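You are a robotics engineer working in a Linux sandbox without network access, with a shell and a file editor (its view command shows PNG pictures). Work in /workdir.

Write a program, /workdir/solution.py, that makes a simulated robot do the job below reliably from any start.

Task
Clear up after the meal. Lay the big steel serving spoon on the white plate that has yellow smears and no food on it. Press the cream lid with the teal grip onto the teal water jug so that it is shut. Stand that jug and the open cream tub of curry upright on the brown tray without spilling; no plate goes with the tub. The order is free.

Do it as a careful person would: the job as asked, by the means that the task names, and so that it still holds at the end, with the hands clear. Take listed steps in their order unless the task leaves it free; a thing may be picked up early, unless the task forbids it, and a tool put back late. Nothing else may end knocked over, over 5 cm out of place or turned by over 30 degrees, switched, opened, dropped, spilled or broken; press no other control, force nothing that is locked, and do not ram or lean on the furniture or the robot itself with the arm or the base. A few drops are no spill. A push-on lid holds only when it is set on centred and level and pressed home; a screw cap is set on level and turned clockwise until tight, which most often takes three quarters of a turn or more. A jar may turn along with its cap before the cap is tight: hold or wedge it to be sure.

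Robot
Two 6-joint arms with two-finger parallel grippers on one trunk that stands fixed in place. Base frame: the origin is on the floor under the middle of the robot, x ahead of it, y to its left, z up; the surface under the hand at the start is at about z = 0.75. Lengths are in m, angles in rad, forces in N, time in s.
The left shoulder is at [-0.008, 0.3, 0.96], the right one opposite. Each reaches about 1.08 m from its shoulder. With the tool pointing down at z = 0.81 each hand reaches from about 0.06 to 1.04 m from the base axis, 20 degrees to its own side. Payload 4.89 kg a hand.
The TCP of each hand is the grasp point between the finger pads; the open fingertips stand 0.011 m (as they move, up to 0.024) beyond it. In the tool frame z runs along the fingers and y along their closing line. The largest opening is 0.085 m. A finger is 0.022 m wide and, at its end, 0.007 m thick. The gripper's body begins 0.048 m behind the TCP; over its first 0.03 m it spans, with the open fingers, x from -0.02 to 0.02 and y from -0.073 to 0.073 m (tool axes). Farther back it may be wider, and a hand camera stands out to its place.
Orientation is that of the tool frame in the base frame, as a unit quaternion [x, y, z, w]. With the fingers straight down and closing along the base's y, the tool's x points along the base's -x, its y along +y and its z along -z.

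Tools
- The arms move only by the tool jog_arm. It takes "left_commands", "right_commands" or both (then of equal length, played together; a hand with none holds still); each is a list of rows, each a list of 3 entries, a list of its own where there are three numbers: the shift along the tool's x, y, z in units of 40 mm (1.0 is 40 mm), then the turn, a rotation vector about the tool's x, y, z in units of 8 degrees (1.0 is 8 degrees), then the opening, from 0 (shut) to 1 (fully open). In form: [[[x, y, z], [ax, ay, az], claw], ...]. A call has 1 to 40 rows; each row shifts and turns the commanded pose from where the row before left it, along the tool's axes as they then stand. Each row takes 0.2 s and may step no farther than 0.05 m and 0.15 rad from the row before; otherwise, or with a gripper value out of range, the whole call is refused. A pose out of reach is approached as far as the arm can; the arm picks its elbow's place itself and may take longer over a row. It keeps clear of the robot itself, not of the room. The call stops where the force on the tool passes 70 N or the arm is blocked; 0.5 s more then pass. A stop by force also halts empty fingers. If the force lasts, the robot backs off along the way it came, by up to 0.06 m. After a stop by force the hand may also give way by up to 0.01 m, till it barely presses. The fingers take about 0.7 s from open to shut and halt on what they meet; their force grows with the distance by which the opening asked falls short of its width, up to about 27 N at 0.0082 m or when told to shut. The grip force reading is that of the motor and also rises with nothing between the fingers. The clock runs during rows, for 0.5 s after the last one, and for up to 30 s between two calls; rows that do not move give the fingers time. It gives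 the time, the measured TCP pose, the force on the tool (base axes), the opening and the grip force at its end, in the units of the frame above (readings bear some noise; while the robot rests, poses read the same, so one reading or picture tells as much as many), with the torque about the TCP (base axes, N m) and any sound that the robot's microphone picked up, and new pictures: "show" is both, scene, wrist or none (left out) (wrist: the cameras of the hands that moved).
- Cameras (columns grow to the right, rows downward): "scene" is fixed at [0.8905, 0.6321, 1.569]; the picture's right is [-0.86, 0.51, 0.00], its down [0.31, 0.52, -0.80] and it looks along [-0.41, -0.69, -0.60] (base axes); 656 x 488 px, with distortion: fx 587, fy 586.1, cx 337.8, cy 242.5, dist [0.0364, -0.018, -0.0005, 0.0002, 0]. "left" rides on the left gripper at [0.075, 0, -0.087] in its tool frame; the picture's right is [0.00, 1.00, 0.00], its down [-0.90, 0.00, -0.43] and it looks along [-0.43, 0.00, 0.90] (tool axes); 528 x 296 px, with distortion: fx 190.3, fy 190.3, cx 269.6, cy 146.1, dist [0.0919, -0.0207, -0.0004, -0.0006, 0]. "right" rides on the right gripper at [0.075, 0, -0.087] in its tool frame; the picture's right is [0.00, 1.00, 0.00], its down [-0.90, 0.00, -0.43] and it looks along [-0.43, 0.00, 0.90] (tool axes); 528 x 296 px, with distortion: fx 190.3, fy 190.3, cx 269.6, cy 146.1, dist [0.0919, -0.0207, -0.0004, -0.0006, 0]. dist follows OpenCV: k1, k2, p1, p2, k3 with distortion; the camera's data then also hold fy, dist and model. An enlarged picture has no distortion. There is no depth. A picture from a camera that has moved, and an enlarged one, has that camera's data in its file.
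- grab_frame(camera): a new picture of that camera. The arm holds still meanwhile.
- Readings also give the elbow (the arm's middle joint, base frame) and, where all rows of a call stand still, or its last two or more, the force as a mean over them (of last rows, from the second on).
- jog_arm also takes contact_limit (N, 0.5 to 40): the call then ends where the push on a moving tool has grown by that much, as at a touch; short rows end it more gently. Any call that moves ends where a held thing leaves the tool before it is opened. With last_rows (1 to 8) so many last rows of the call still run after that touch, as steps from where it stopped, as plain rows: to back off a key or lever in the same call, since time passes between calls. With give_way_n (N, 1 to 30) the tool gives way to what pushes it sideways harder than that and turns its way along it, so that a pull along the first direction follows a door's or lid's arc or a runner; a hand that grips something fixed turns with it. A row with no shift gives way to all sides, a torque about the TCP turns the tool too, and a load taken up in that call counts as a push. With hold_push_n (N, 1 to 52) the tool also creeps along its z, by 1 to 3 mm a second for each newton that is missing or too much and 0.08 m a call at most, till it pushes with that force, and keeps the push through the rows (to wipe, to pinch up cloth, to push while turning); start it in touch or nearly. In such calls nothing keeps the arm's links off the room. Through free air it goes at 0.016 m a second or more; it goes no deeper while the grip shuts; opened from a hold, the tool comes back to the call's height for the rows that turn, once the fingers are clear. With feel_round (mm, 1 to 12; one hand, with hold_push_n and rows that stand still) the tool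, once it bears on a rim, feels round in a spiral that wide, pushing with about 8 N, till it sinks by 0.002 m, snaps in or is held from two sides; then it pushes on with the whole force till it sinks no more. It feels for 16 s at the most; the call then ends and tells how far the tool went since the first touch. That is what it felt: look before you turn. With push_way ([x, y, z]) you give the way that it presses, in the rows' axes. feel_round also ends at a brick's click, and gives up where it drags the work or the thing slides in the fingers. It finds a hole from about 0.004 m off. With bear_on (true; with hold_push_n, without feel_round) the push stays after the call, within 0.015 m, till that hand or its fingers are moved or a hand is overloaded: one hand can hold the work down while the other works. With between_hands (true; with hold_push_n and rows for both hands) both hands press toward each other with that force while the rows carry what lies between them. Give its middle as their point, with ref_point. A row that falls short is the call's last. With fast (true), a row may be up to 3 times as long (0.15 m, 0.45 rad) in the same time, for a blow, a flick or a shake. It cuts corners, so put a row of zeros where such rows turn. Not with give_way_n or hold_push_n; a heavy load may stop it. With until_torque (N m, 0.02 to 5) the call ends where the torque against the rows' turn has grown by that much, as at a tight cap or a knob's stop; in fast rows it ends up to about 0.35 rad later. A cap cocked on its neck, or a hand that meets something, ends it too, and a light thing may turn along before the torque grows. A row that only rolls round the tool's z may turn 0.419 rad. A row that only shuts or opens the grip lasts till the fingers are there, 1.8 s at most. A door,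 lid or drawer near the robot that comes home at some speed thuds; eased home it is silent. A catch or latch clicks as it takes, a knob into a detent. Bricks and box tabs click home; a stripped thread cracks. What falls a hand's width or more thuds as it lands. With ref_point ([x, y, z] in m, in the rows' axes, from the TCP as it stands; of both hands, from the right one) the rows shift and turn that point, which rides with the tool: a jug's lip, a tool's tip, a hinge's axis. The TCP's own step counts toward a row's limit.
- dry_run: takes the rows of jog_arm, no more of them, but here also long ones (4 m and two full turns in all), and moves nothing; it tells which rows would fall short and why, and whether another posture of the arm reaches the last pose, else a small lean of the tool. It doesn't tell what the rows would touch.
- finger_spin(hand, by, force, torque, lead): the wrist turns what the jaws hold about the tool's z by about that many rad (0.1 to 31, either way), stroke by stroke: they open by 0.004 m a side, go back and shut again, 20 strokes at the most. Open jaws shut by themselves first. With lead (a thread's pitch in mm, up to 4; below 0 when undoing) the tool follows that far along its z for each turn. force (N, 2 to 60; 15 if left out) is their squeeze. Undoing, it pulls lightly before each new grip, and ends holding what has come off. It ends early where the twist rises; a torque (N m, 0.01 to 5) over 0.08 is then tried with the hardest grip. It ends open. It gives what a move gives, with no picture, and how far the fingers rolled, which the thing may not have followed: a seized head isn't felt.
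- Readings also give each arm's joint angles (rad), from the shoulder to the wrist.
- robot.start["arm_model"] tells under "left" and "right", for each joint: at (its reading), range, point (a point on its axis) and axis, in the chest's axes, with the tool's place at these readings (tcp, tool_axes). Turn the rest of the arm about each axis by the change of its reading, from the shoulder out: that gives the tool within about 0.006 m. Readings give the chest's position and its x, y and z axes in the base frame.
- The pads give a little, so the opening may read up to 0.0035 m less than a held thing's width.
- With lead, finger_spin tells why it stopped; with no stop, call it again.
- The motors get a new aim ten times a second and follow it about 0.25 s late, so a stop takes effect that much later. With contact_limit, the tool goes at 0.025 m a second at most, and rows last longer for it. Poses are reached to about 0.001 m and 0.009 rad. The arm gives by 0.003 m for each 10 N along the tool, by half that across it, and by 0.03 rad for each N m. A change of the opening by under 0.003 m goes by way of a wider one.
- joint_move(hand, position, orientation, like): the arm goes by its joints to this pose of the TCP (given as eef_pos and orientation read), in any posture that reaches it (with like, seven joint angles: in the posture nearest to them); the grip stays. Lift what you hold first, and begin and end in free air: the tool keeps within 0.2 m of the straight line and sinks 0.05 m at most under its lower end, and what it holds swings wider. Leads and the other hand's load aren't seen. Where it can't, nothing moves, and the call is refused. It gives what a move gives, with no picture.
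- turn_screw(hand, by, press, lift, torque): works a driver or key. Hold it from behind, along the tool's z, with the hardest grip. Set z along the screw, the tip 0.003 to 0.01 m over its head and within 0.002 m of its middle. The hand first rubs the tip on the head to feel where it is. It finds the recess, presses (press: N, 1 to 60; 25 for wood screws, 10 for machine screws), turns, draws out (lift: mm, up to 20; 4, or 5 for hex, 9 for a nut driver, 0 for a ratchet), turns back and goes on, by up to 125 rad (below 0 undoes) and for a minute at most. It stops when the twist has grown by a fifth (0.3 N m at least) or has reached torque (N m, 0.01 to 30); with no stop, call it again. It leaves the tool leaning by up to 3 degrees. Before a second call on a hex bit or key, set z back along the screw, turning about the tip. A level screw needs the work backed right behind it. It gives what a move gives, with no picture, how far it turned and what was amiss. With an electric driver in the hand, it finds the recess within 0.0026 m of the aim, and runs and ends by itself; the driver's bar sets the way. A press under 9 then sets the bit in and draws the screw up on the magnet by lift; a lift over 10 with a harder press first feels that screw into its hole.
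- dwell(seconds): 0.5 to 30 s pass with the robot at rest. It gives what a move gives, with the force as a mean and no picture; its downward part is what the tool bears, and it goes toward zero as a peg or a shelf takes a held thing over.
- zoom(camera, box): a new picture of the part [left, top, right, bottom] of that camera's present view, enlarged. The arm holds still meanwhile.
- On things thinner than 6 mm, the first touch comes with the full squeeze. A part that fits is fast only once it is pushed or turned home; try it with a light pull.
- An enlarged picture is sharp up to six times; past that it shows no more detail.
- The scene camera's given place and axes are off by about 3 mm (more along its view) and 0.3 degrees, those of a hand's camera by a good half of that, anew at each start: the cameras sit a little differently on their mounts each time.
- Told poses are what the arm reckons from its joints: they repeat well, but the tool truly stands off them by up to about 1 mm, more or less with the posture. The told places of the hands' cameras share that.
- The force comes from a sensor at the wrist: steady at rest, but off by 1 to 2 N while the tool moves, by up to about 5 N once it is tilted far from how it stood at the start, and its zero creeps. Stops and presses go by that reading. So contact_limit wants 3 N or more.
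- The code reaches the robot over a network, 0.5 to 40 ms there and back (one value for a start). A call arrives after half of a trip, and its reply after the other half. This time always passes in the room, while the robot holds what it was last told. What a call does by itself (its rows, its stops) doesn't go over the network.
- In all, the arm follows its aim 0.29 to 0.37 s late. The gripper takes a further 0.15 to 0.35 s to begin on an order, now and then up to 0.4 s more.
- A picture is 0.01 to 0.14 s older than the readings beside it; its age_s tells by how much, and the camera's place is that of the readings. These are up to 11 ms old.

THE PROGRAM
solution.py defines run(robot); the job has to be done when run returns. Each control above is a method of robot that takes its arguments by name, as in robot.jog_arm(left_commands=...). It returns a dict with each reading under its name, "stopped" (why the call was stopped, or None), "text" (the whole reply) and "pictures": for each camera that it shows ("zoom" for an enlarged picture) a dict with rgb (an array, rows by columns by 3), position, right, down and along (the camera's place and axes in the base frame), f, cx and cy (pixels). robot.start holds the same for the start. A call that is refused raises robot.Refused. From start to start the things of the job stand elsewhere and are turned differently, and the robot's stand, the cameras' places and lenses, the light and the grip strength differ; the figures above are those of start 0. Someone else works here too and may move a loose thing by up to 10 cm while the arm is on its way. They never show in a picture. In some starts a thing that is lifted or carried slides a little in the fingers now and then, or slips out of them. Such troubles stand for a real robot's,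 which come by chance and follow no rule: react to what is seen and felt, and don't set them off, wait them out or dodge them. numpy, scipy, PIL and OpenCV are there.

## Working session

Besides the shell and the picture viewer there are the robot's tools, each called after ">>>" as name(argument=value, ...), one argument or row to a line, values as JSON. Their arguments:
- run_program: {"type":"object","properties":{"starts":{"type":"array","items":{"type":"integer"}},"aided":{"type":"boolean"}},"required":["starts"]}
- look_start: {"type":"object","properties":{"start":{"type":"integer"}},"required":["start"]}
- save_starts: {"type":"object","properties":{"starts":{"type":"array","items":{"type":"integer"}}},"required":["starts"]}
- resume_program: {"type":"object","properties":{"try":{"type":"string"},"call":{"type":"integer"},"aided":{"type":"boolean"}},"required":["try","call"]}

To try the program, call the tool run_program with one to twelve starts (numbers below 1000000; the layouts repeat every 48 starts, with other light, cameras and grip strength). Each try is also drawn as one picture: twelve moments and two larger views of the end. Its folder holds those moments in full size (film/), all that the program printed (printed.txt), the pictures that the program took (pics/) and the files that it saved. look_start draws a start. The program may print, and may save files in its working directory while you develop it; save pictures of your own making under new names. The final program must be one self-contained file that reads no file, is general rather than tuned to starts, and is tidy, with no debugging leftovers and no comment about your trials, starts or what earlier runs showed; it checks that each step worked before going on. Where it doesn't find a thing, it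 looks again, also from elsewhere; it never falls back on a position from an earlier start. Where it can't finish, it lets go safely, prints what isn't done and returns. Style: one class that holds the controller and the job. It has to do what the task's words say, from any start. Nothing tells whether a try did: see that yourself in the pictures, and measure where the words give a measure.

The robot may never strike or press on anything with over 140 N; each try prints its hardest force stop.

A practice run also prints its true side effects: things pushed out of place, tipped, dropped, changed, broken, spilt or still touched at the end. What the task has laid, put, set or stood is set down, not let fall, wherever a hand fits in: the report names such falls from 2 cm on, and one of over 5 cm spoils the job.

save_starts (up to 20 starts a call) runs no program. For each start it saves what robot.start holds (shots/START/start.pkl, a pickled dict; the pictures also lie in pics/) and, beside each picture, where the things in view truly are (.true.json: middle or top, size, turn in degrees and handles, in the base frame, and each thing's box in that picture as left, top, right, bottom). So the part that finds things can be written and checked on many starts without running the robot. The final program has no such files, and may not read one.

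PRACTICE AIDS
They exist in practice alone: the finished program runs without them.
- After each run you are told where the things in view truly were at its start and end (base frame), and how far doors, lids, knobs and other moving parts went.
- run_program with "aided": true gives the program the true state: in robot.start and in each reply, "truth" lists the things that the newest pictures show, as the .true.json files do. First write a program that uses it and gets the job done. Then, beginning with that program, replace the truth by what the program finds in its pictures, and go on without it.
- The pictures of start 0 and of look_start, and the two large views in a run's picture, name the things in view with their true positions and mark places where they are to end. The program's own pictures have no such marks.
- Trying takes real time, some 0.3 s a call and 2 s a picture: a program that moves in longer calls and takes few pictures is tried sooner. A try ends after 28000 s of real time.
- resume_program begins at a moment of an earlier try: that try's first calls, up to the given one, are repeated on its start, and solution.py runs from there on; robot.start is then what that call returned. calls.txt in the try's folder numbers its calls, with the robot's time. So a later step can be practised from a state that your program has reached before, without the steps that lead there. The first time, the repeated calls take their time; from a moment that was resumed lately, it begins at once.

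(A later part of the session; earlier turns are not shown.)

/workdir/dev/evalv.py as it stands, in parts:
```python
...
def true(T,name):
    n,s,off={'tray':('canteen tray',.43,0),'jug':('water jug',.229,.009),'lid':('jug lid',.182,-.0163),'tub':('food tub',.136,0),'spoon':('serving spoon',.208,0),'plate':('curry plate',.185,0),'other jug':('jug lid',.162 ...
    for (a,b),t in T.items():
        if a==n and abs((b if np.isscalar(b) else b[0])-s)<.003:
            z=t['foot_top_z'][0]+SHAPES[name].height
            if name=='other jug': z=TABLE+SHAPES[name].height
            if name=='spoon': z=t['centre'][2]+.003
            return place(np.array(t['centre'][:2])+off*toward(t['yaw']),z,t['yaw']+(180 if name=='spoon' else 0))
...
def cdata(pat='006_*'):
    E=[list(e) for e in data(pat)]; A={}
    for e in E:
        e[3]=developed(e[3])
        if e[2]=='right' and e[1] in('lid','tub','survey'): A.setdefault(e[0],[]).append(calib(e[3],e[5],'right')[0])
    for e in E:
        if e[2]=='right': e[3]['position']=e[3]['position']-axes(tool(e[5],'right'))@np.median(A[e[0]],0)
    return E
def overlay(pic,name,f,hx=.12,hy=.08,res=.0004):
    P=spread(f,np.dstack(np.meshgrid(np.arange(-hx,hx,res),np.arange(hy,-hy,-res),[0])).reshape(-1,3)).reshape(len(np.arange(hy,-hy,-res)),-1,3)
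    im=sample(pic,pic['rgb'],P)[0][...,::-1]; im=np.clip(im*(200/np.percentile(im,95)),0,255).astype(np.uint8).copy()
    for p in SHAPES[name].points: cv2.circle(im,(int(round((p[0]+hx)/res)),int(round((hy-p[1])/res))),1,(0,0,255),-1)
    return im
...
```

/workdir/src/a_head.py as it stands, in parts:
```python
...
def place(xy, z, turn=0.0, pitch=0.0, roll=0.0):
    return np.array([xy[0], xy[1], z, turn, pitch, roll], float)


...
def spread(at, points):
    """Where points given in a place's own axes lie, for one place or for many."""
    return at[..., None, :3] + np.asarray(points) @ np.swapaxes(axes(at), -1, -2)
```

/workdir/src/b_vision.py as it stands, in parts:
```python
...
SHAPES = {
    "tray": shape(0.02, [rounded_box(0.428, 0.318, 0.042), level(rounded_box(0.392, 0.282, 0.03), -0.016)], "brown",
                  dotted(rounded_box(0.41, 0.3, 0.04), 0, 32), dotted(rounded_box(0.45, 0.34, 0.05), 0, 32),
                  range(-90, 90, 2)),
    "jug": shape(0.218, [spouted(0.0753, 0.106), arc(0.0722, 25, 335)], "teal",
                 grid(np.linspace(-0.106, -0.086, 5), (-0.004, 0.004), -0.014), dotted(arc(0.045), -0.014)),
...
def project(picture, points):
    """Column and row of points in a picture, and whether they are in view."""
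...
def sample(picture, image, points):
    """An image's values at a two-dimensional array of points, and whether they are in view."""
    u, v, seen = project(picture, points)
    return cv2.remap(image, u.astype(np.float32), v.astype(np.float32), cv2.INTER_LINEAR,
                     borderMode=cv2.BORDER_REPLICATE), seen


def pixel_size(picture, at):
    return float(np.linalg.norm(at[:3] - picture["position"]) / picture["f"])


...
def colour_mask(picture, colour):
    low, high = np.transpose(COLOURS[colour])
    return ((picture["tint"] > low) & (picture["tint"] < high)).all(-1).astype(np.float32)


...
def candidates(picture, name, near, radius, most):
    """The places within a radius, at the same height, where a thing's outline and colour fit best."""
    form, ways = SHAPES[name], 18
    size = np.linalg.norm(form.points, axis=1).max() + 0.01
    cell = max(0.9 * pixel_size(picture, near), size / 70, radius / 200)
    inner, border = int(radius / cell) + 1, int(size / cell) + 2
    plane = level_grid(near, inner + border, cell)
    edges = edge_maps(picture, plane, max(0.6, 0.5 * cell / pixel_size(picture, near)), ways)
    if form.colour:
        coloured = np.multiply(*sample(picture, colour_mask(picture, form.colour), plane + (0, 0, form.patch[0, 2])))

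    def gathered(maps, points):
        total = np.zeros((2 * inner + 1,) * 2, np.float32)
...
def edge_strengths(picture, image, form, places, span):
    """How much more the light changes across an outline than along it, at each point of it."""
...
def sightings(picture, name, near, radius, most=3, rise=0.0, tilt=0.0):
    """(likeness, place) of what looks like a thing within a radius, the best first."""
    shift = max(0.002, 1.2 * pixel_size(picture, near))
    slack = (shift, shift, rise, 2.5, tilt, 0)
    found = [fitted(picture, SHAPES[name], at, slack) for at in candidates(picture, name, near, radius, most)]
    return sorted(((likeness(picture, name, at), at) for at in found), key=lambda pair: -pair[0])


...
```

```bash
cd /workdir && cat dev/evalv.py dev/ds.py dev/base.py && cat solution.py | tail -150
```

```text
import sys,time; sys.path.insert(0,'dev')
from ds import *; from stats import things
exec(open('src/a_head.py').read()+open('src/b_vision.py').read())
np.set_printoptions(precision=1,suppress=True,linewidth=160)
def true(T,name):
    n,s,off={'tray':('canteen tray',.43,0),'jug':('water jug',.229,.009),'lid':('jug lid',.182,-.0163),'tub':('food tub',.136,0),'spoon':('serving spoon',.208,0),'plate':('curry plate',.185,0),'other jug':('jug lid',.162,0)}[name]
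    for (a,b),t in T.items():
        if a==n and abs((b if np.isscalar(b) else b[0])-s)<.003:
            z=t['foot_top_z'][0]+SHAPES[name].height
            if name=='other jug': z=TABLE+SHAPES[name].height
            if name=='spoon': z=t['centre'][2]+.003
            return place(np.array(t['centre'][:2])+off*toward(t['yaw']),z,t['yaw']+(180 if name=='spoon' else 0))
R={}
def tool(st,h):
    return np.r_[st[h+'_eef_pos'],Rotation.from_matrix(Rotation.from_quat(st[h+'_orientation']).as_matrix()*[-1,1,-1]).as_euler('ZYX',degrees=True)]
def calib(pic,st,h,form=None,start=(0,0,0)):
    at=tool(st,h); a0=at.copy(); a0[:3]+=axes(at)@start
    f=fitted(pic,form or PADS,a0,(.002,.002,.003,0,0,0)); return axes(at).T@(f[:3]-at[:3]),f
def cdata(pat='006_*'):
    E=[list(e) for e in data(pat)]; A={}
    for e in E:
        e[3]=developed(e[3])
        if e[2]=='right' and e[1] in('lid','tub','survey'): A.setdefault(e[0],[]).append(calib(e[3],e[5],'right')[0])
    for e in E:
        if e[2]=='right': e[3]['position']=e[3]['position']-axes(tool(e[5],'right'))@np.median(A[e[0]],0)
    return E
def overlay(pic,name,f,hx=.12,hy=.08,res=.0004):
    P=spread(f,np.dstack(np.meshgrid(np.arange(-hx,hx,res),np.arange(hy,-hy,-res),[0])).reshape(-1,3)).reshape(len(np.arange(hy,-hy,-res)),-1,3)
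    im=sample(pic,pic['rgb'],P)[0][...,::-1]; im=np.clip(im*(200/np.percentile(im,95)),0,255).astype(np.uint8).copy()
    for p in SHAPES[name].points: cv2.circle(im,(int(round((p[0]+hx)/res)),int(round((hy-p[1])/res))),1,(0,0,255),-1)
    return im
def test(key,pic,T,name,wide,slack=(0,0,0),who=''):
    t=true(T,name)
    if t is None: return
    t0=time.time()
    s=sightings(pic,name,place((.55,0),t[2]) if wide else t+[.01,-.01,0,0,0,0],.65 if wide else .13,6 if name in('plate','spoon') and wide else 3,*slack[:2])
    good=[x for x in s if apart(x[1],t)<.015]; bad=[x for x in s if apart(x[1],t)>=.015]
    if name=='plate': bad=[x for x in bad if not any(apart(x[1],t[:2]+o)<.015 for o in([0,-.188],[.379,.062],[.456,-.124]))]
    e=np.full(6,np.nan)
    if good:
        e=good[0][1]-t; e[:3]*=1000; per=180 if name in('tray','tub') else 360; e[3]=0 if name in('plate','other jug') else (e[3]+per/2)%per-per/2
    R.setdefault((key,name),[]).append((good[0][0] if good else 0,bad[0][0] if bad else 0,e,time.time()-t0,who))
def report():
    for k,v in R.items():
        e=np.array([x[2] for x in v]); g=np.array([x[0] for x in v]); b=np.array([x[1] for x in v])
        print(k,len(v),'good',(np.sort(g)[:5]*100).astype(int),'bad',(np.sort(b)[-2:]*100).astype(int),'mean',np.nanmean(e,0),'max',np.nanmax(abs(e),0),f'{np.mean([x[3] for x in v]):.1f}s')
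if __name__=='__main__':
    for run,tag,cam,pic,T,st in cdata():
        if tag=='survey':
            for n in SHAPES: test(tag,pic,T,n,True)
        elif tag=='survey2':
            for n in ('spoon','plate'): test(tag,pic,T,n,True)
        elif cam=='right':
            n=tag.split('_')[0].rstrip('2')
            if n=='shut': n='lid'
            if 'held' in tag or '_' not in tag: continue
            test(tag,pic,T,n,False,(.004,3,0) if n=='spoon' else  (0,0,0))
    for s in range(20):
        pic=developed(pickle.load(open(f'shots/{s}/start.pkl','rb'))['pictures']['scene'])
        for n in SHAPES: test('scene',pic,things(s),n,True)
    report()

    for run,tag,cam,pic,T,st in cdata():
        if tag in('survey2','plate_z'):
            t=true(T,'plate'); print(tag,[(round(float(l),2),)+tuple((100*np.array(plate_marks(pic,p))).astype(int).tolist())+(('T',) if apart(p,t)<.02 else ()) for l,p in sightings(pic,'plate',t if 'z' in tag else place((.55,-.1),t[2]),.02 if 'z' in tag else .5,1 if 'z' in tag else 6)])
import pickle,glob,sys,cv2,numpy as np
sys.path.insert(0,'/workdir/dev')
from montage import montage
def data(pat='006_*'):
    for f in sorted(glob.glob(f'/workdir/runs/{pat}/data.pkl')):
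        for e in pickle.load(open(f,'rb')): yield (f.split('/')[-2],)+tuple(e)
if __name__=='__main__':
    E=[e for e in data(sys.argv[1]) if (e[1] in sys.argv[2:] and e[2]!='scene')]
    montage([e[3]['rgb'][...,::-1] for e in E],3,'/workdir/view/a.png',[e[0][4:]+e[1] for e in E])
import numpy as np, cv2, time
from scipy.spatial.transform import Rotation as Rot
np.set_printoptions(precision=4,suppress=True,linewidth=150)
def down(yaw=0., pitch=0., roll=0.):
    """yaw: heading of the tool's -x (deg); pitch tilts the fingers towards the heading"""
    R0=np.diag([-1.,1.,-1.])
    return Rot.from_euler('z',yaw,degrees=True).as_matrix()@Rot.from_euler('y',-pitch,degrees=True).as_matrix()@Rot.from_euler('x',roll,degrees=True).as_matrix()@R0
class B:
    def __init__(s,robot):
        s.r=robot; s.s=robot.start; s.claw={h:(1.0 if robot.start[h+'_gripper_width']>0.08 else 0.) for h in('left','right')}; s.truth={}
        s.upd(robot.start)
    def upd(s,r):
        if 'left_eef_pos' in r: s.s=r
        t=r.get('truth')
        if t:
            if isinstance(t,dict): t=t.get('things',[])
            for k in t:
                s.truth[(k['name'],k.get('size',[0])[0])]=k
        return r
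    def pose(s,h): return np.array(s.s[h+'_eef_pos']),Rot.from_quat(s.s[h+'_orientation']).as_matrix()
    def rows(s,h,p,R,n,claw):
        p0,R0=s.pose(h)
        if p is None:p=p0
        if R is None:R=R0
        rv=Rot.from_matrix(R0.T@R).as_rotvec()/n; dp=(np.array(p)-p0)/n
        out=[];Rc=R0
        for i in range(n):
            out.append([list(Rc.T@dp/0.04),list(rv/np.radians(8)),claw]); Rc=Rc@Rot.from_rotvec(rv).as_matrix()
        return out
    def count(s,h,p,R,step,rs):
        p0,R0=s.pose(h)
        d=0 if p is None else np.linalg.norm(np.array(p)-p0); a=0 if R is None else Rot.from_matrix(R0.T@R).magnitude()
        return max(1,int(np.ceil(max(d/step,a/rs))))
    def move(s,h,p=None,R=None,claw=None,step=0.04,rs=0.14,**kw):
        if claw is not None: s.claw[h]=claw
        n=min(40,s.count(h,p,R,step,rs))
        r=s.upd(s.r.jog_arm(**{h+'_commands':s.rows(h,p,R,n,s.claw[h])},**kw))
        s.log(h,p); return r
    def move2(s,pl,Rl,pr,Rr,step=0.04,rs=0.14,**kw):
        n=min(40,max(s.count('left',pl,Rl,step,rs),s.count('right',pr,Rr,step,rs)))
        r=s.upd(s.r.jog_arm(left_commands=s.rows('left',pl,Rl,n,s.claw['left']),right_commands=s.rows('right',pr,Rr,n,s.claw['right']),**kw))
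        s.log('left',pl);s.log('right',pr); return r
    def grip(s,h,claw,n=1):
        s.claw[h]=claw
        r=s.upd(s.r.jog_arm(**{h+'_commands':[[[0,0,0],[0,0,0],claw]]*n})); s.log(h); return r
    def log(s,h,p=None):
        r=s.s
        print(np.round(Rot.from_matrix(s.pose(h)[1]@np.diag([-1.,1,-1])).as_euler('ZYX',degrees=True),1),end=' ')
        print(f"t={r['time']} {h} pos={r[h+'_eef_pos']} err={None if p is None else np.array(r[h+'_eef_pos'])-p} F={r[h+'_force']} M={r[h+'_moment']} w={r[h+'_gripper_width']} gf={r[h+'_gripper_force']} stop={str(r['stopped'])[:90]}", [l for l in r['text'].split('\n') if 'sound' in l or 'heard' in l])
    def pic(s,c): return s.upd(s.r.grab_frame(camera=c))['pictures'][c]
    def zoom(s,c,box): return s.upd(s.r.zoom(camera=c,box=[int(b) for b in box]))['pictures']['zoom']
    def zoom_at(s,c,cam,P,rad):
        d=np.array(P)-cam['position']; z=d@cam['along']; u=cam['cx']+cam['f']*(d@cam['right'])/z; v=cam['cy']+cam['f']*(d@cam['down'])/z; k=cam['f']*rad/z
        H,W=cam['rgb'].shape[:2]
        return s.zoom(c,[max(0,u-k),max(0,v-k),min(W,u+k),min(H,v+k)])
    def cam_at(s,h,target,dist,yaw,elev):
        """put the hand camera so that it looks at target from dist, heading yaw, looking down by elev"""
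        R=down(yaw,(90-elev)-25.5)
        along=R@np.array([-0.4305,0,0.9026])
        c=np.array(target)-dist*along
        return s.move(h,c-R@np.array([0.075,0,-0.087]),R)
    def dw(s,h,t=0.5): s.upd(s.r.dwell(seconds=t)); s.log(h)
    def T(s,name,size=None):
        for (n,z),t in s.truth.items():
            if n==name and(size is None or abs(z-size)<0.003): return t
def d(a): return np.array([np.cos(np.radians(a)),np.sin(np.radians(a)),0])
def Z(p,z): return np.array([p[0],p[1],z])
    return Rot.from_euler('z',yaw,degrees=True).as_matrix()@Rot.from_euler('y',-pitch,degrees=True).as_matrix()@Rot.from_euler('x',roll,degrees=True).as_matrix()@R0
class B:
    def __init__(s,robot):
        s.r=robot; s.s=robot.start; s.claw={h:(1.0 if robot.start[h+'_gripper_width']>0.08 else 0.) for h in('left','right')}; s.truth={}
        s.upd(robot.start)
    def upd(s,r):
        if 'left_eef_pos' in r: s.s=r
        t=r.get('truth')
        if t:
            if isinstance(t,dict): t=t.get('things',[])
            for k in t:
                s.truth[(k['name'],k.get('size',[0])[0])]=k
        return r
    def pose(s,h): return np.array(s.s[h+'_eef_pos']),Rot.from_quat(s.s[h+'_orientation']).as_matrix()
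    def rows(s,h,p,R,n,claw):
        p0,R0=s.pose(h)
        if p is None:p=p0
        if R is None:R=R0
        rv=Rot.from_matrix(R0.T@R).as_rotvec()/n; dp=(np.array(p)-p0)/n
        out=[];Rc=R0
        for i in range(n):
            out.append([list(Rc.T@dp/0.04),list(rv/np.radians(8)),claw]); Rc=Rc@Rot.from_rotvec(rv).as_matrix()
        return out
    def count(s,h,p,R,step,rs):
        p0,R0=s.pose(h)
        d=0 if p is None else np.linalg.norm(np.array(p)-p0); a=0 if R is None else Rot.from_matrix(R0.T@R).magnitude()
        return max(1,int(np.ceil(max(d/step,a/rs))))
    def move(s,h,p=None,R=None,claw=None,step=0.04,rs=0.14,**kw):
        if claw is not None: s.claw[h]=claw
        n=min(40,s.count(h,p,R,step,rs))
        r=s.upd(s.r.jog_arm(**{h+'_commands':s.rows(h,p,R,n,s.claw[h])},**kw))
        s.log(h,p); return r
    def move2(s,pl,Rl,pr,Rr,step=0.04,rs=0.14,**kw):
        n=min(40,max(s.count('left',pl,Rl,step,rs),s.count('right',pr,Rr,step,rs)))
        r=s.upd(s.r.jog_arm(left_commands=s.rows('left',pl,Rl,n,s.claw['left']),right_commands=s.rows('right',pr,Rr,n,s.claw['right']),**kw))
        s.log('left',pl);s.log('right',pr); return r
    def grip(s,h,claw,n=1):
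        s.claw[h]=claw
        r=s.upd(s.r.jog_arm(**{h+'_commands':[[[0,0,0],[0,0,0],claw]]*n})); s.log(h); return r
    def log(s,h,p=None):
        r=s.s
        print(np.round(Rot.from_matrix(s.pose(h)[1]@np.diag([-1.,1,-1])).as_euler('ZYX',degrees=True),1),end=' ')
        print(f"t={r['time']} {h} pos={r[h+'_eef_pos']} err={None if p is None else np.array(r[h+'_eef_pos'])-p} F={r[h+'_force']} M={r[h+'_moment']} w={r[h+'_gripper_width']} gf={r[h+'_gripper_force']} stop={str(r['stopped'])[:90]}", [l for l in r['text'].split('\n') if 'sound' in l or 'heard' in l])
    def pic(s,c): return s.upd(s.r.grab_frame(camera=c))['pictures'][c]
    def zoom(s,c,box): return s.upd(s.r.zoom(camera=c,box=[int(b) for b in box]))['pictures']['zoom']
    def zoom_at(s,c,cam,P,rad):
        d=np.array(P)-cam['position']; z=d@cam['along']; u=cam['cx']+cam['f']*(d@cam['right'])/z; v=cam['cy']+cam['f']*(d@cam['down'])/z; k=cam['f']*rad/z
        H,W=cam['rgb'].shape[:2]
        return s.zoom(c,[max(0,u-k),max(0,v-k),min(W,u+k),min(H,v+k)])
    def cam_at(s,h,target,dist,yaw,elev):
        """put the hand camera so that it looks at target from dist, heading yaw, looking down by elev"""
        R=down(yaw,(90-elev)-25.5)
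        along=R@np.array([-0.4305,0,0.9026])
        c=np.array(target)-dist*along
        return s.move(h,c-R@np.array([0.075,0,-0.087]),R)
    def dw(s,h,t=0.5): s.upd(s.r.dwell(seconds=t)); s.log(h)
    def T(s,name,size=None):
        for (n,z),t in s.truth.items():
            if n==name and(size is None or abs(z-size)<0.003): return t
def d(a): return np.array([np.cos(np.radians(a)),np.sin(np.radians(a)),0])
def Z(p,z): return np.array([p[0],p[1],z])
import pickle
class C(B):
    held=None; data=[]; rel=None
    def log(s,h,p=None):
        r=s.s
        hs=[l for l in r['text'].split('\n') if 'heard' in l]
        if (r['stopped'] and 'as was asked' not in r['stopped']) or hs: print('  !',r['time'],r[h+'_eef_pos'],r[h+'_gripper_width'],str(r['stopped'])[:70],hs)
        if p is not None and not r['stopped'] and np.linalg.norm(np.array(r[h+'_eef_pos'])-p)>0.004: print('  err',r['time'],np.array(r[h+'_eef_pos'])-p)
    def upd(s,r):
        old=dict(s.truth); B.upd(s,r)
        for k,t in s.truth.items():
            if k[0]==s.held and k[1] not in(0.241,0.162):
                if t is old.get(k): continue
                p,R=s.pose('right'); rel=np.r_[R.T@(np.array(t['centre'])-p),t['tilt']/1000]
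                if s.rel is None or np.abs(rel-s.rel).max()>0.002: print('  held',s.s['time'],k[0],rel,s.s['right_gripper_width'],s.s['right_gripper_force'],s.s['right_eef_pos']); s.rel=rel
            elif k in old and np.linalg.norm(np.array(t['centre'])-old[k]['centre'])>0.006 and 'piece' not in k[0]:
                print('  MOVED',s.s['time'],k,old[k]['centre'],old[k].get('yaw'),'->',t['centre'],t.get('yaw'),t.get('tilt'),'tcp',s.s['right_eef_pos'])
        return r
    def shot(s,tag,c,P=None,rad=None):
        k=s.pic(c); s.data.append((tag,c,k,dict(s.truth),{a:v for a,v in s.s.items() if a.startswith('right')}))
        if P is not None: s.data.append((tag+'_z',c,s.zoom_at(c,k,P,rad),dict(s.truth),s.data[-1][-1]))
    def hold(s,n): s.held=n; s.rel=None
def run(robot):
    b=C(robot); b.data=[]
    try: job(b,robot)
    finally: pickle.dump(b.data,open('data.pkl','wb'))
def job(b,robot):
    h='right'
    b.move2([0.35,0.5,1.3],down(-40),[0.5,-0.15,1.25],down(0,-15))
    b.shot('survey',h); b.shot('left','left'); b.shot('scene','scene')
    def approach(tag,name,size,off,z,zz,hd,rad):
        for i in range(3):
            T=b.T(name,size); c=np.array(T['centre'])+off*d(T['yaw'])
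            if i==0: b.move(h,Z(c,1.1),down(T['yaw']+hd),claw=1)
            b.move(h,Z(c,z),down(T['yaw']+hd)); b.shot(tag,h,Z(c,zz),rad)
            if np.linalg.norm(np.array(b.T(name,size)['centre'])-T['centre'])<0.004: return T,c
    print('TUB')
    T,c=approach('tub','food tub',None,0,0.97,0.82,0,0.1)
    a=T['yaw']+90; g=Z(c+0.059*d(a),0.822); R=down(a-90,0,-19)
    b.move(h,g-0.05*R[:,2],R,claw=0.4); b.shot('tub_pre',h)
    b.move(h,g,contact_limit=8); b.grip(h,0); b.hold('food tub')
    b.move(h,Z(g,0.875),R,step=0.01)
    Y=np.array(b.T('canteen tray')['centre'])
    b.move(h,[0.72,-0.1,0.875],down(20,0,-19),step=0.02,rs=0.08)
    a=190; q=Y+[0.1,-0.04,0]+0.059*d(a); R=down(a-90,0,-19)
    b.move(h,Z(q,0.875),R,step=0.02,rs=0.08); b.shot('tub_held',h); b.shot('tub_held','scene'); b.shot('tub_held','left')
    b.move(h,Z(q,0.81),R,step=0.003,contact_limit=4)
    b.grip(h,0.4); b.hold(None)
    b.move(h,b.pose(h)[0]-0.07*R[:,2]); b.move(h,Z(q,1.1),down(30)); b.shot('after_tub','scene')
    print('JUG')
    J,ax=approach('jug','water jug',0.229,0.011,1.1,0.968,0,0.13)
    a=J['yaw']+90; g=ax+0.073*d(a); R=down(a-90,0,-2)
    b.move(h,Z(g,1.01),R,claw=0.5); b.shot('jug_pre',h)
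    b.move(h,Z(g,0.955),contact_limit=8); b.grip(h,0); b.hold('water jug')
    b.move(h,Z(g,1.005),R,step=0.01)
    Y=np.array(b.T('canteen tray')['centre'])
    q=Y+[-0.08,-0.02,0]+0.073*d(a)
    b.move(h,Z((q+g)/2,1.005),step=0.02);b.move(h,Z(q,1.005),step=0.02); b.shot('jug_held',h); b.shot('jug_held','scene')
    b.move(h,Z(q,0.94),step=0.003,contact_limit=9)
    b.grip(h,0.5); b.hold(None); b.move(h,Z(q,1.1))
    J,ax=approach('jug2','water jug',0.229,0.011,1.1,0.972,0,0.13); b.shot('after_jug','scene')
    print('LID')
    L,c=approach('lid','jug lid',0.182,-0.0155,0.9,0.76,4,0.12); R=down(L['yaw']+4)
    b.move(h,Z(c,0.82),R,claw=0.4); b.shot('lid_pre',h)
    b.move(h,Z(c,0.7815),R,contact_limit=4); b.grip(h,0); b.hold('jug lid')
    b.move(h,Z(c,1.05),R,step=0.03)
    R=down(J['yaw']+4)
    b.move(h,Z(ax,1.05),R,step=0.03); b.shot('lid_held',h); b.shot('lid_held','scene'); b.shot('lid_held','left')
    if b.s['right_gripper_width']>0.004:
        b.move(h,Z(ax,1.01),R); b.move(h,Z(ax,0.99),R,step=0.002,contact_limit=4)
        r=b.upd(robot.jog_arm(right_commands=[[[0,0,0],[0,0,0],0]]*5,hold_push_n=20)); b.log(h)
        b.grip(h,0.5); b.hold(None); b.move(h,Z(ax,1.1),claw=1); b.move(h,Z(ax,1.1)); b.shot('shut',h,Z(ax,0.975),0.13)
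    b.hold(None)
    print('SPOON')
    b.move(h,[0.5,-0.15,1.2],down(0,-15),claw=1); b.shot('survey2',h)
    Pl,P=approach('plate','curry plate',None,0,1.0,0.777,50,0.12); b.move(h,Z(P,1.1))
    for i in range(3):
        S,c=approach('spoon','serving spoon',None,0,0.93,0.78,180,0.13); R=down(S['yaw']+180); c=c-0.01*d(S['yaw'])
        b.move(h,Z(c,0.83),R,claw=0.33); b.shot('spoon_pre',h)
        b.move(h,Z(c,0.795),R,step=0.003,contact_limit=4); print('  z',b.pose(h)[0][2]); b.grip(h,0); b.hold('serving spoon')
        b.move(h,Z(c,0.83),R,step=0.01)
        if b.s['right_gripper_width']>0.001: break
        b.hold(None)
    q=P+0.03*d(0); R=down(179.)
    q=P-0.03*d(120); R=down(120,-7)
    b.move(h,Z(q,0.83),R,step=0.03); b.shot('spoon_held',h); b.shot('spoon_held','scene')
    b.move(h,Z(q,0.78),R,step=0.002,contact_limit=3); print('  z',b.pose(h)[0][2])
    b.grip(h,0.33); b.hold(None)
    b.move(h,Z(q,0.95),down(120)); b.grip(h,1); b.shot('spoon_done',h,Z(P,0.77),0.14); print(b.T('serving spoon'),P)
```

```bash
cd /workdir && python3 - <<'E'
import re
s=open('src/b_vision.py').read()
s=s.replace("size = np.linalg.norm(form.points, axis=1).max() + 0.01\n","size = np.linalg.norm(form.points, axis=1).max() + 0.02\n")
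open('src/b_vision.py','w').write(s)
E
time python3 dev/evalv.py
```

```text
('survey', 'tray') 6 good [77 84 87 90 92] bad [43 45] mean [ 1.3  0.2 -0.  -0.1  0.   0. ] max [2.7 5.2 0.  0.4 0.  0. ] 0.6s
('survey', 'jug') 6 good [85 86 87 87 88] bad [36 42] mean [ 2.4 -0.1  0.  -1.   0.   0. ] max [3.3 1.9 0.  2.1 0.  0. ] 0.8s
('survey', 'lid') 5 good [71 76 88 89 96] bad [21 25] mean [ 0.8 -1.8  0.   0.6  0.   0. ] max [2.  4.  0.  0.8 0.  0. ] 0.7s
('survey', 'tub') 6 good [63 73 89 90 91] bad [58 58] mean [ 0.8 -0.3 -0.   0.2  0.   0. ] max [4.4 3.1 0.  2.  0.  0. ] 0.5s
('survey', 'spoon') 6 good [58 59 62 62 65] bad [70 78] mean [ 1.7  2.4 -0.  -0.8  0.   0. ] max [3.7 8.9 0.  3.6 0.  0. ] 1.1s
('survey', 'plate') 6 good [79 80 86 87 88] bad [68 73] mean [ 0.4 -0.6 -0.   0.   0.   0. ] max [1.6 2.7 0.  0.  0.  0. ] 0.5s
('survey', 'other jug') 6 good [70 71 75 77 89] bad [39 44] mean [ 2. -3.  0.  0.  0.  0.] max [3.9 5.  0.  0.  0.  0. ] 0.3s
('tub_z', 'tub') 6 good [90 93 94 96 97] bad [49 50] mean [-0.1 -0.8 -0.   0.4  0.   0. ] max [0.9 1.8 0.  0.6 0.  0. ] 0.3s
('tub_pre', 'tub') 6 good [84 84 85 86 86] bad [47 48] mean [-1.4 -1.  -0.   0.7  0.   0. ] max [2.4 1.3 0.  1.6 0.  0. ] 0.3s
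('jug_z', 'jug') 6 good [76 77 77 81 82] bad [24 24] mean [ 0.3 -0.7  0.   1.   0.   0. ] max [1.3 1.3 0.  1.3 0.  0. ] 0.3s
('jug_pre', 'jug') 6 good [58 69 71 71 73] bad [32 34] mean [ 0.1 -1.   0.  -4.4  0.   0. ] max [ 1.1  1.8  0.  17.3  0.   0. ] 0.3s
('jug2_z', 'jug') 6 good [86 87 88 90 90] bad [33 35] mean [ 0.2 -0.6 -0.   1.4  0.   0. ] max [1.  1.8 0.  2.7 0.  0. ] 0.3s
('lid_z', 'lid') 6 good [80 83 86 90 91] bad [0 4] mean [-0.4 -0.7  0.  -0.   0.   0. ] max [1.3 1.5 0.  0.4 0.  0. ] 0.2s
('lid_pre', 'lid') 6 good [64 64 70 72 75] bad [8 9] mean [-0.4 -0.4  0.   0.2  0.   0. ] max [0.9 1.  0.  0.7 0.  0. ] 0.3s
('shut_z', 'lid') 6 good [70 89 89 89 94] bad [30 30] mean [ 0.2 -0.7 -0.   1.1  0.   0. ] max [1.8 2.6 0.  5.1 0.  0. ] 0.3s
('survey2', 'spoon') 6 good [56 62 63 64 65] bad [67 78] mean [ 0.9 -0.  -0.  -0.8  0.   0. ] max [2.6 5.  0.  3.9 0.  0. ] 1.2s
('survey2', 'plate') 6 good [84 86 86 86 88] bad [78 79] mean [ 1.  -1.9 -0.   0.   0.   0. ] max [2.8 3.9 0.  0.  0.  0. ] 0.5s
('plate_z', 'plate') 6 good [85 89 91 92 92] bad [33 38] mean [ 0.3 -0.9 -0.   0.   0.   0. ] max [1.5 2.1 0.  0.  0.  0. ] 0.2s
('spoon_z', 'spoon') 6 good [66 67 68 68 68] bad [40 41] mean [ 0.2 -0.3  4.9  0.1  0.6  0. ] max [1.2 1.2 6.2 0.3 1.5 0. ] 0.4s
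('spoon_pre', 'spoon') 6 good [ 0 69 69 70 71] bad [48 63] mean [ 4.7  6.8 -7.2  0.5 -3.   0. ] max [ 7.  11.8 13.3  0.7  5.   0. ] 0.4s
('spoon_done', 'spoon') 6 good [63 65 78 78 78] bad [41 42] mean [ 2.2 -3.6  3.3 -0.1  2.2  0. ] max [5.7 6.3 7.6 0.5 4.1 0. ] 0.4s
('spoon_done_z', 'spoon') 6 good [54 54 60 63 63] bad [37 40] mean [ 1.2 -1.9 -2.  -0.3  2.8  0. ] max [4.4 7.8 4.9 0.9 4.3 0. ] 0.4s
('scene', 'tray') 20 good [ 0 71 71 77 80] bad [68 91] mean [-2.2  2.  -0.  -0.1  0.   0. ] max [ 8.8 11.8  0.   1.   0.   0. ] 0.7s
('scene', 'jug') 20 good [ 0  0  0 53 56] bad [83 88] mean [-0.2  0.3  0.  -2.7  0.   0. ] max [ 13.4   6.8   0.  178.1   0.    0. ] 0.8s
('scene', 'lid') 15 good [ 0  0  0 56 58] bad [53 67] mean [ -1.5   0.1   0.  -15.9   0.    0. ] max [  7.5   7.2   0.  155.    0.    0. ] 0.7s
('scene', 'tub') 20 good [17 87 89 90 91] bad [68 88] mean [-2.3 -0.  -0.   0.4  0.   0. ] max [11.1  6.5  0.   0.9  0.   0. ] 0.5s
('scene', 'spoon') 20 good [45 51 51 53 53] bad [65 68] mean [-1.2  1.  -0.   1.7  0.   0. ] max [ 9.4 11.9  0.   8.1  0.   0. ] 1.1s
('scene', 'plate') 20 good [0 0 0 0 0] bad [88 93] mean [-2.3  2.  -0.   0.   0.   0. ] max [7.4 9.2 0.  0.  0.  0. ] 0.5s
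('scene', 'other jug') 20 good [ 0 55 59 61 76] bad [48 90] mean [-3.2  0.2  0.   0.   0.   0. ] max [12.4  7.3  0.   0.   0.   0. ] 0.3s
survey2 [(0.92, 19, 0, 'T'), (0.91, 19, 0, 'T'), (0.87, 0, 0), (0.85, 19, 29), (0.73, 20, 0), (0.55, 8, 0)]
plate_z [(0.9, 27, 0, 'T')]
survey2 [(0.88, 25, 2), (0.88, 0, 0), (0.86, 21, 0, 'T'), (0.82, 17, 32), (0.67, 19, 32), (0.47, 0, 70)]
plate_z [(0.9, 27, 0, 'T')]
survey2 [(0.96, 0, 0), (0.87, 0, 0), (0.84, 18, 0, 'T'), (0.83, 19, 30), (0.78, 0, 0), (0.44, 29, 0)]
plate_z [(0.92, 27, 0, 'T')]
survey2 [(0.89, 21, 0, 'T'), (0.84, 0, 0), (0.81, 18, 32), (0.7, 27, 1), (0.63, 17, 35), (0.46, 12, 0)]
plate_z [(0.92, 26, 0, 'T')]
survey2 [(0.86, 0, 0), (0.84, 0, 0), (0.84, 23, 0, 'T'), (0.8, 26, 1), (0.72, 19, 33), (0.63, 0, 57)]
plate_z [(0.9, 27, 0, 'T')]
survey2 [(0.86, 21, 0, 'T'), (0.84, 0, 0), (0.82, 24, 1), (0.79, 19, 31), (0.7, 11, 48), (0.67, 21, 0, 'T')]
plate_z [(0.93, 26, 0, 'T')]
real	2m42.796s
user	2m40.973s
sys	0m2.315s
```

View /workdir/start0/pics/000_scene.png

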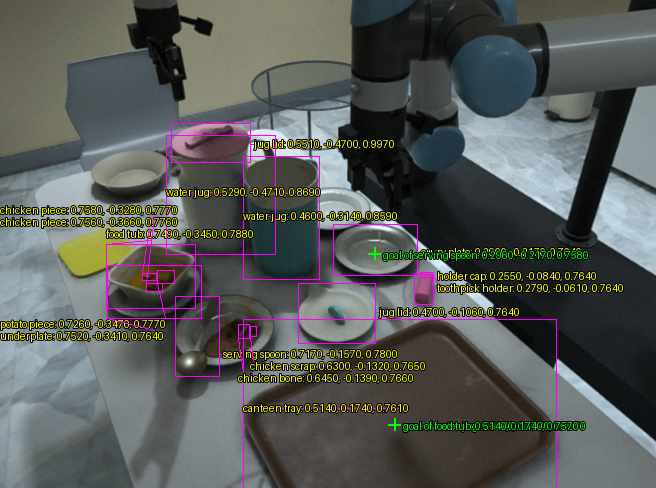

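```bash
cd /workdir && cat > dev/t3.py <<'E'
import sys; sys.path.insert(0,'dev')
from evalv import *
ims=[]
for run,tag,cam,pic,T,st in cdata():
    if tag=='survey2':
        im=cv2.resize(pic['rgb'][...,::-1],None,fx=1.5,fy=1.5,interpolation=cv2.INTER_CUBIC)
        for name,col in(('spoon',(0,0,255)),('plate',(0,255,0))):
            t=true(T,name)
            for l,p in sightings(pic,name,place((.55,0),t[2]),.65,6)[:3 if name=='spoon' else 6]:
                u,v,_=project(pic,spread(p,SHAPES[name].points))
                for a,b in zip(u[::3],v[::3]): cv2.circle(im,(int(a*1.5+.5),int(b*1.5+.5)),0,col,-1)
                cv2.putText(im,f'{l:.2f}',(int(u.mean()*1.5),int(v.mean()*1.5)),0,.4,col,1)
        ims.append(im)
cv2.imwrite('view/a.png',np.vstack([np.hstack(ims[i:i+2]) for i in(0,2)]))
E
python3 dev/t3.py
```

```text
(no output)
```

View /workdir/view/a.png

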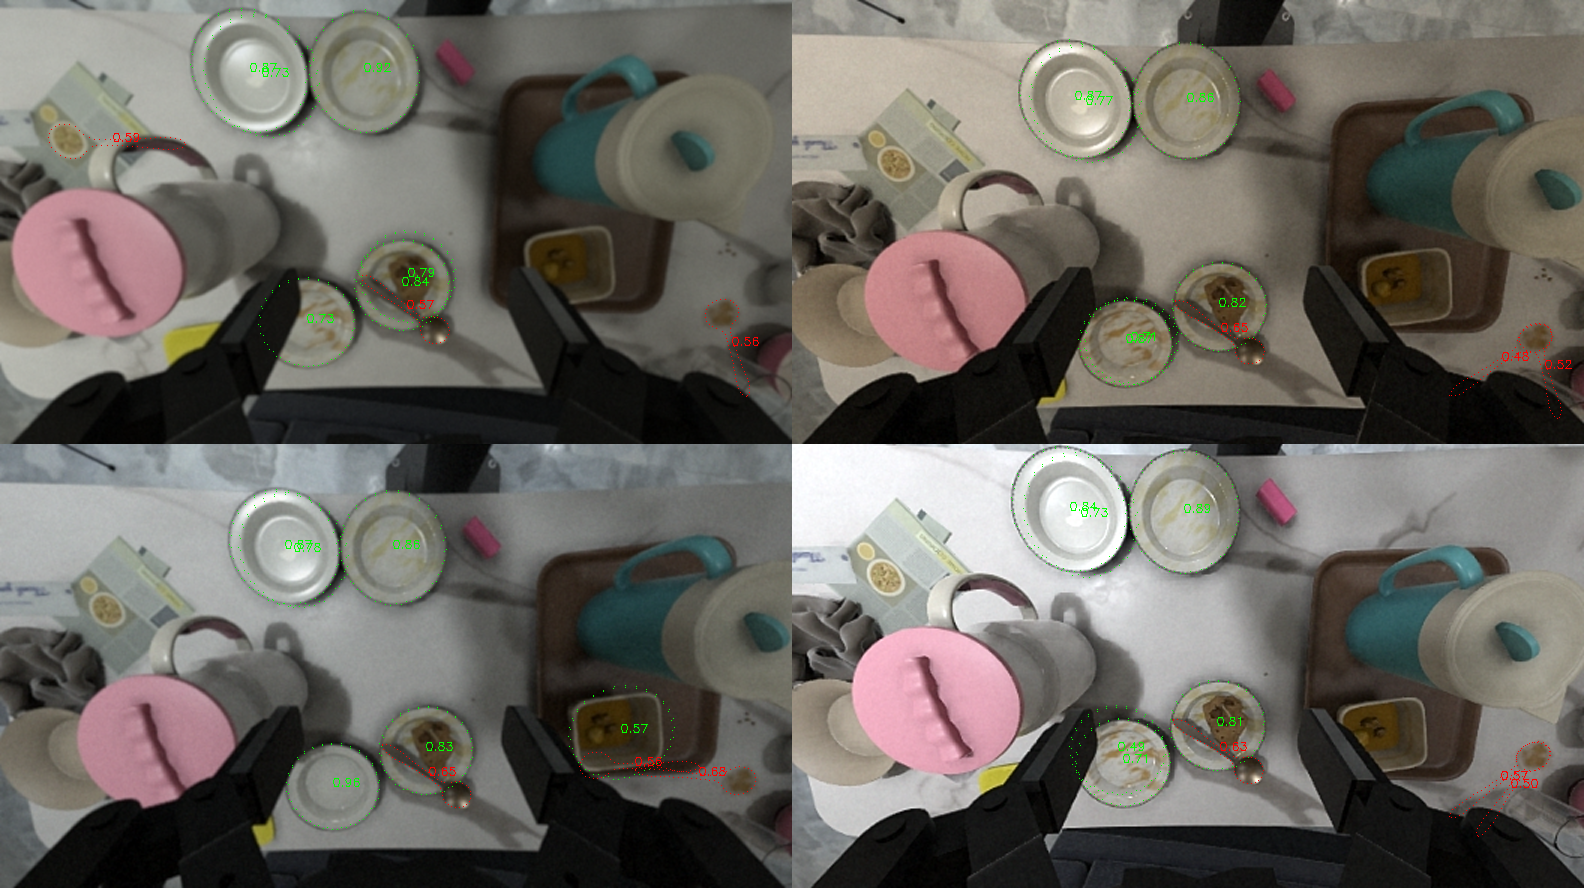

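```bash
cd /workdir && cat > dev/t4.py <<'E'
import sys; sys.path.insert(0,'dev')
from evalv import *
ims=[]
for run,tag,cam,pic,T,st in cdata():
    if tag in('spoon_z','spoon_done_z'):
        name='spoon';t=true(T,name); form=SHAPES[name]
        l,at=sightings(pic,name,t,.05,3,.004,3)[0]
        pixel=pixel_size(pic,at);span = max(0.001, pixel)
        image = cv2.GaussianBlur(pic["light"], (0, 0), 0.7 * span / pixel)
        score = float(np.minimum(edge_strengths(pic, image, form, at[None], span) / 0.04, 1).mean())
        mask = colour_mask(pic, form.colour)
        patch, halo = (coloured[seen].sum() / max(seen.sum(), 1) for coloured, seen in (sample(pic, mask, spread(at[None], p)) for p in (form.patch, form.halo)))
        print(run,tag,round(l,2),round(score,2),round(patch,2),round(halo,2))
        ims.append(overlay(pic,name,at,.13,.06,.0005))
cv2.imwrite('view/a.png',np.vstack([np.hstack(ims[i:i+2]) for i in range(0,8,2)]))
E
python3 dev/t4.py
```

```text
006_start0 spoon_z 0.73 0.77 1.0 0.07
006_start0 spoon_done_z 0.64 0.7 1.0 0.12
006_start1 spoon_z 0.63 0.71 0.96 0.15
006_start1 spoon_done_z 0.54 0.67 1.0 0.27
006_start10 spoon_z 0.73 0.78 1.0 0.08
006_start10 spoon_done_z 0.65 0.71 1.0 0.12
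006_start3 spoon_z 0.65 0.71 0.96 0.12
006_start3 spoon_done_z 0.69 0.69 1.0 0.0
006_start5 spoon_z 0.69 0.79 1.0 0.19
006_start5 spoon_done_z 0.62 0.69 1.0 0.13
006_start7 spoon_z 0.66 0.76 1.0 0.19
006_start7 spoon_done_z 0.61 0.61 1.0 0.0
```

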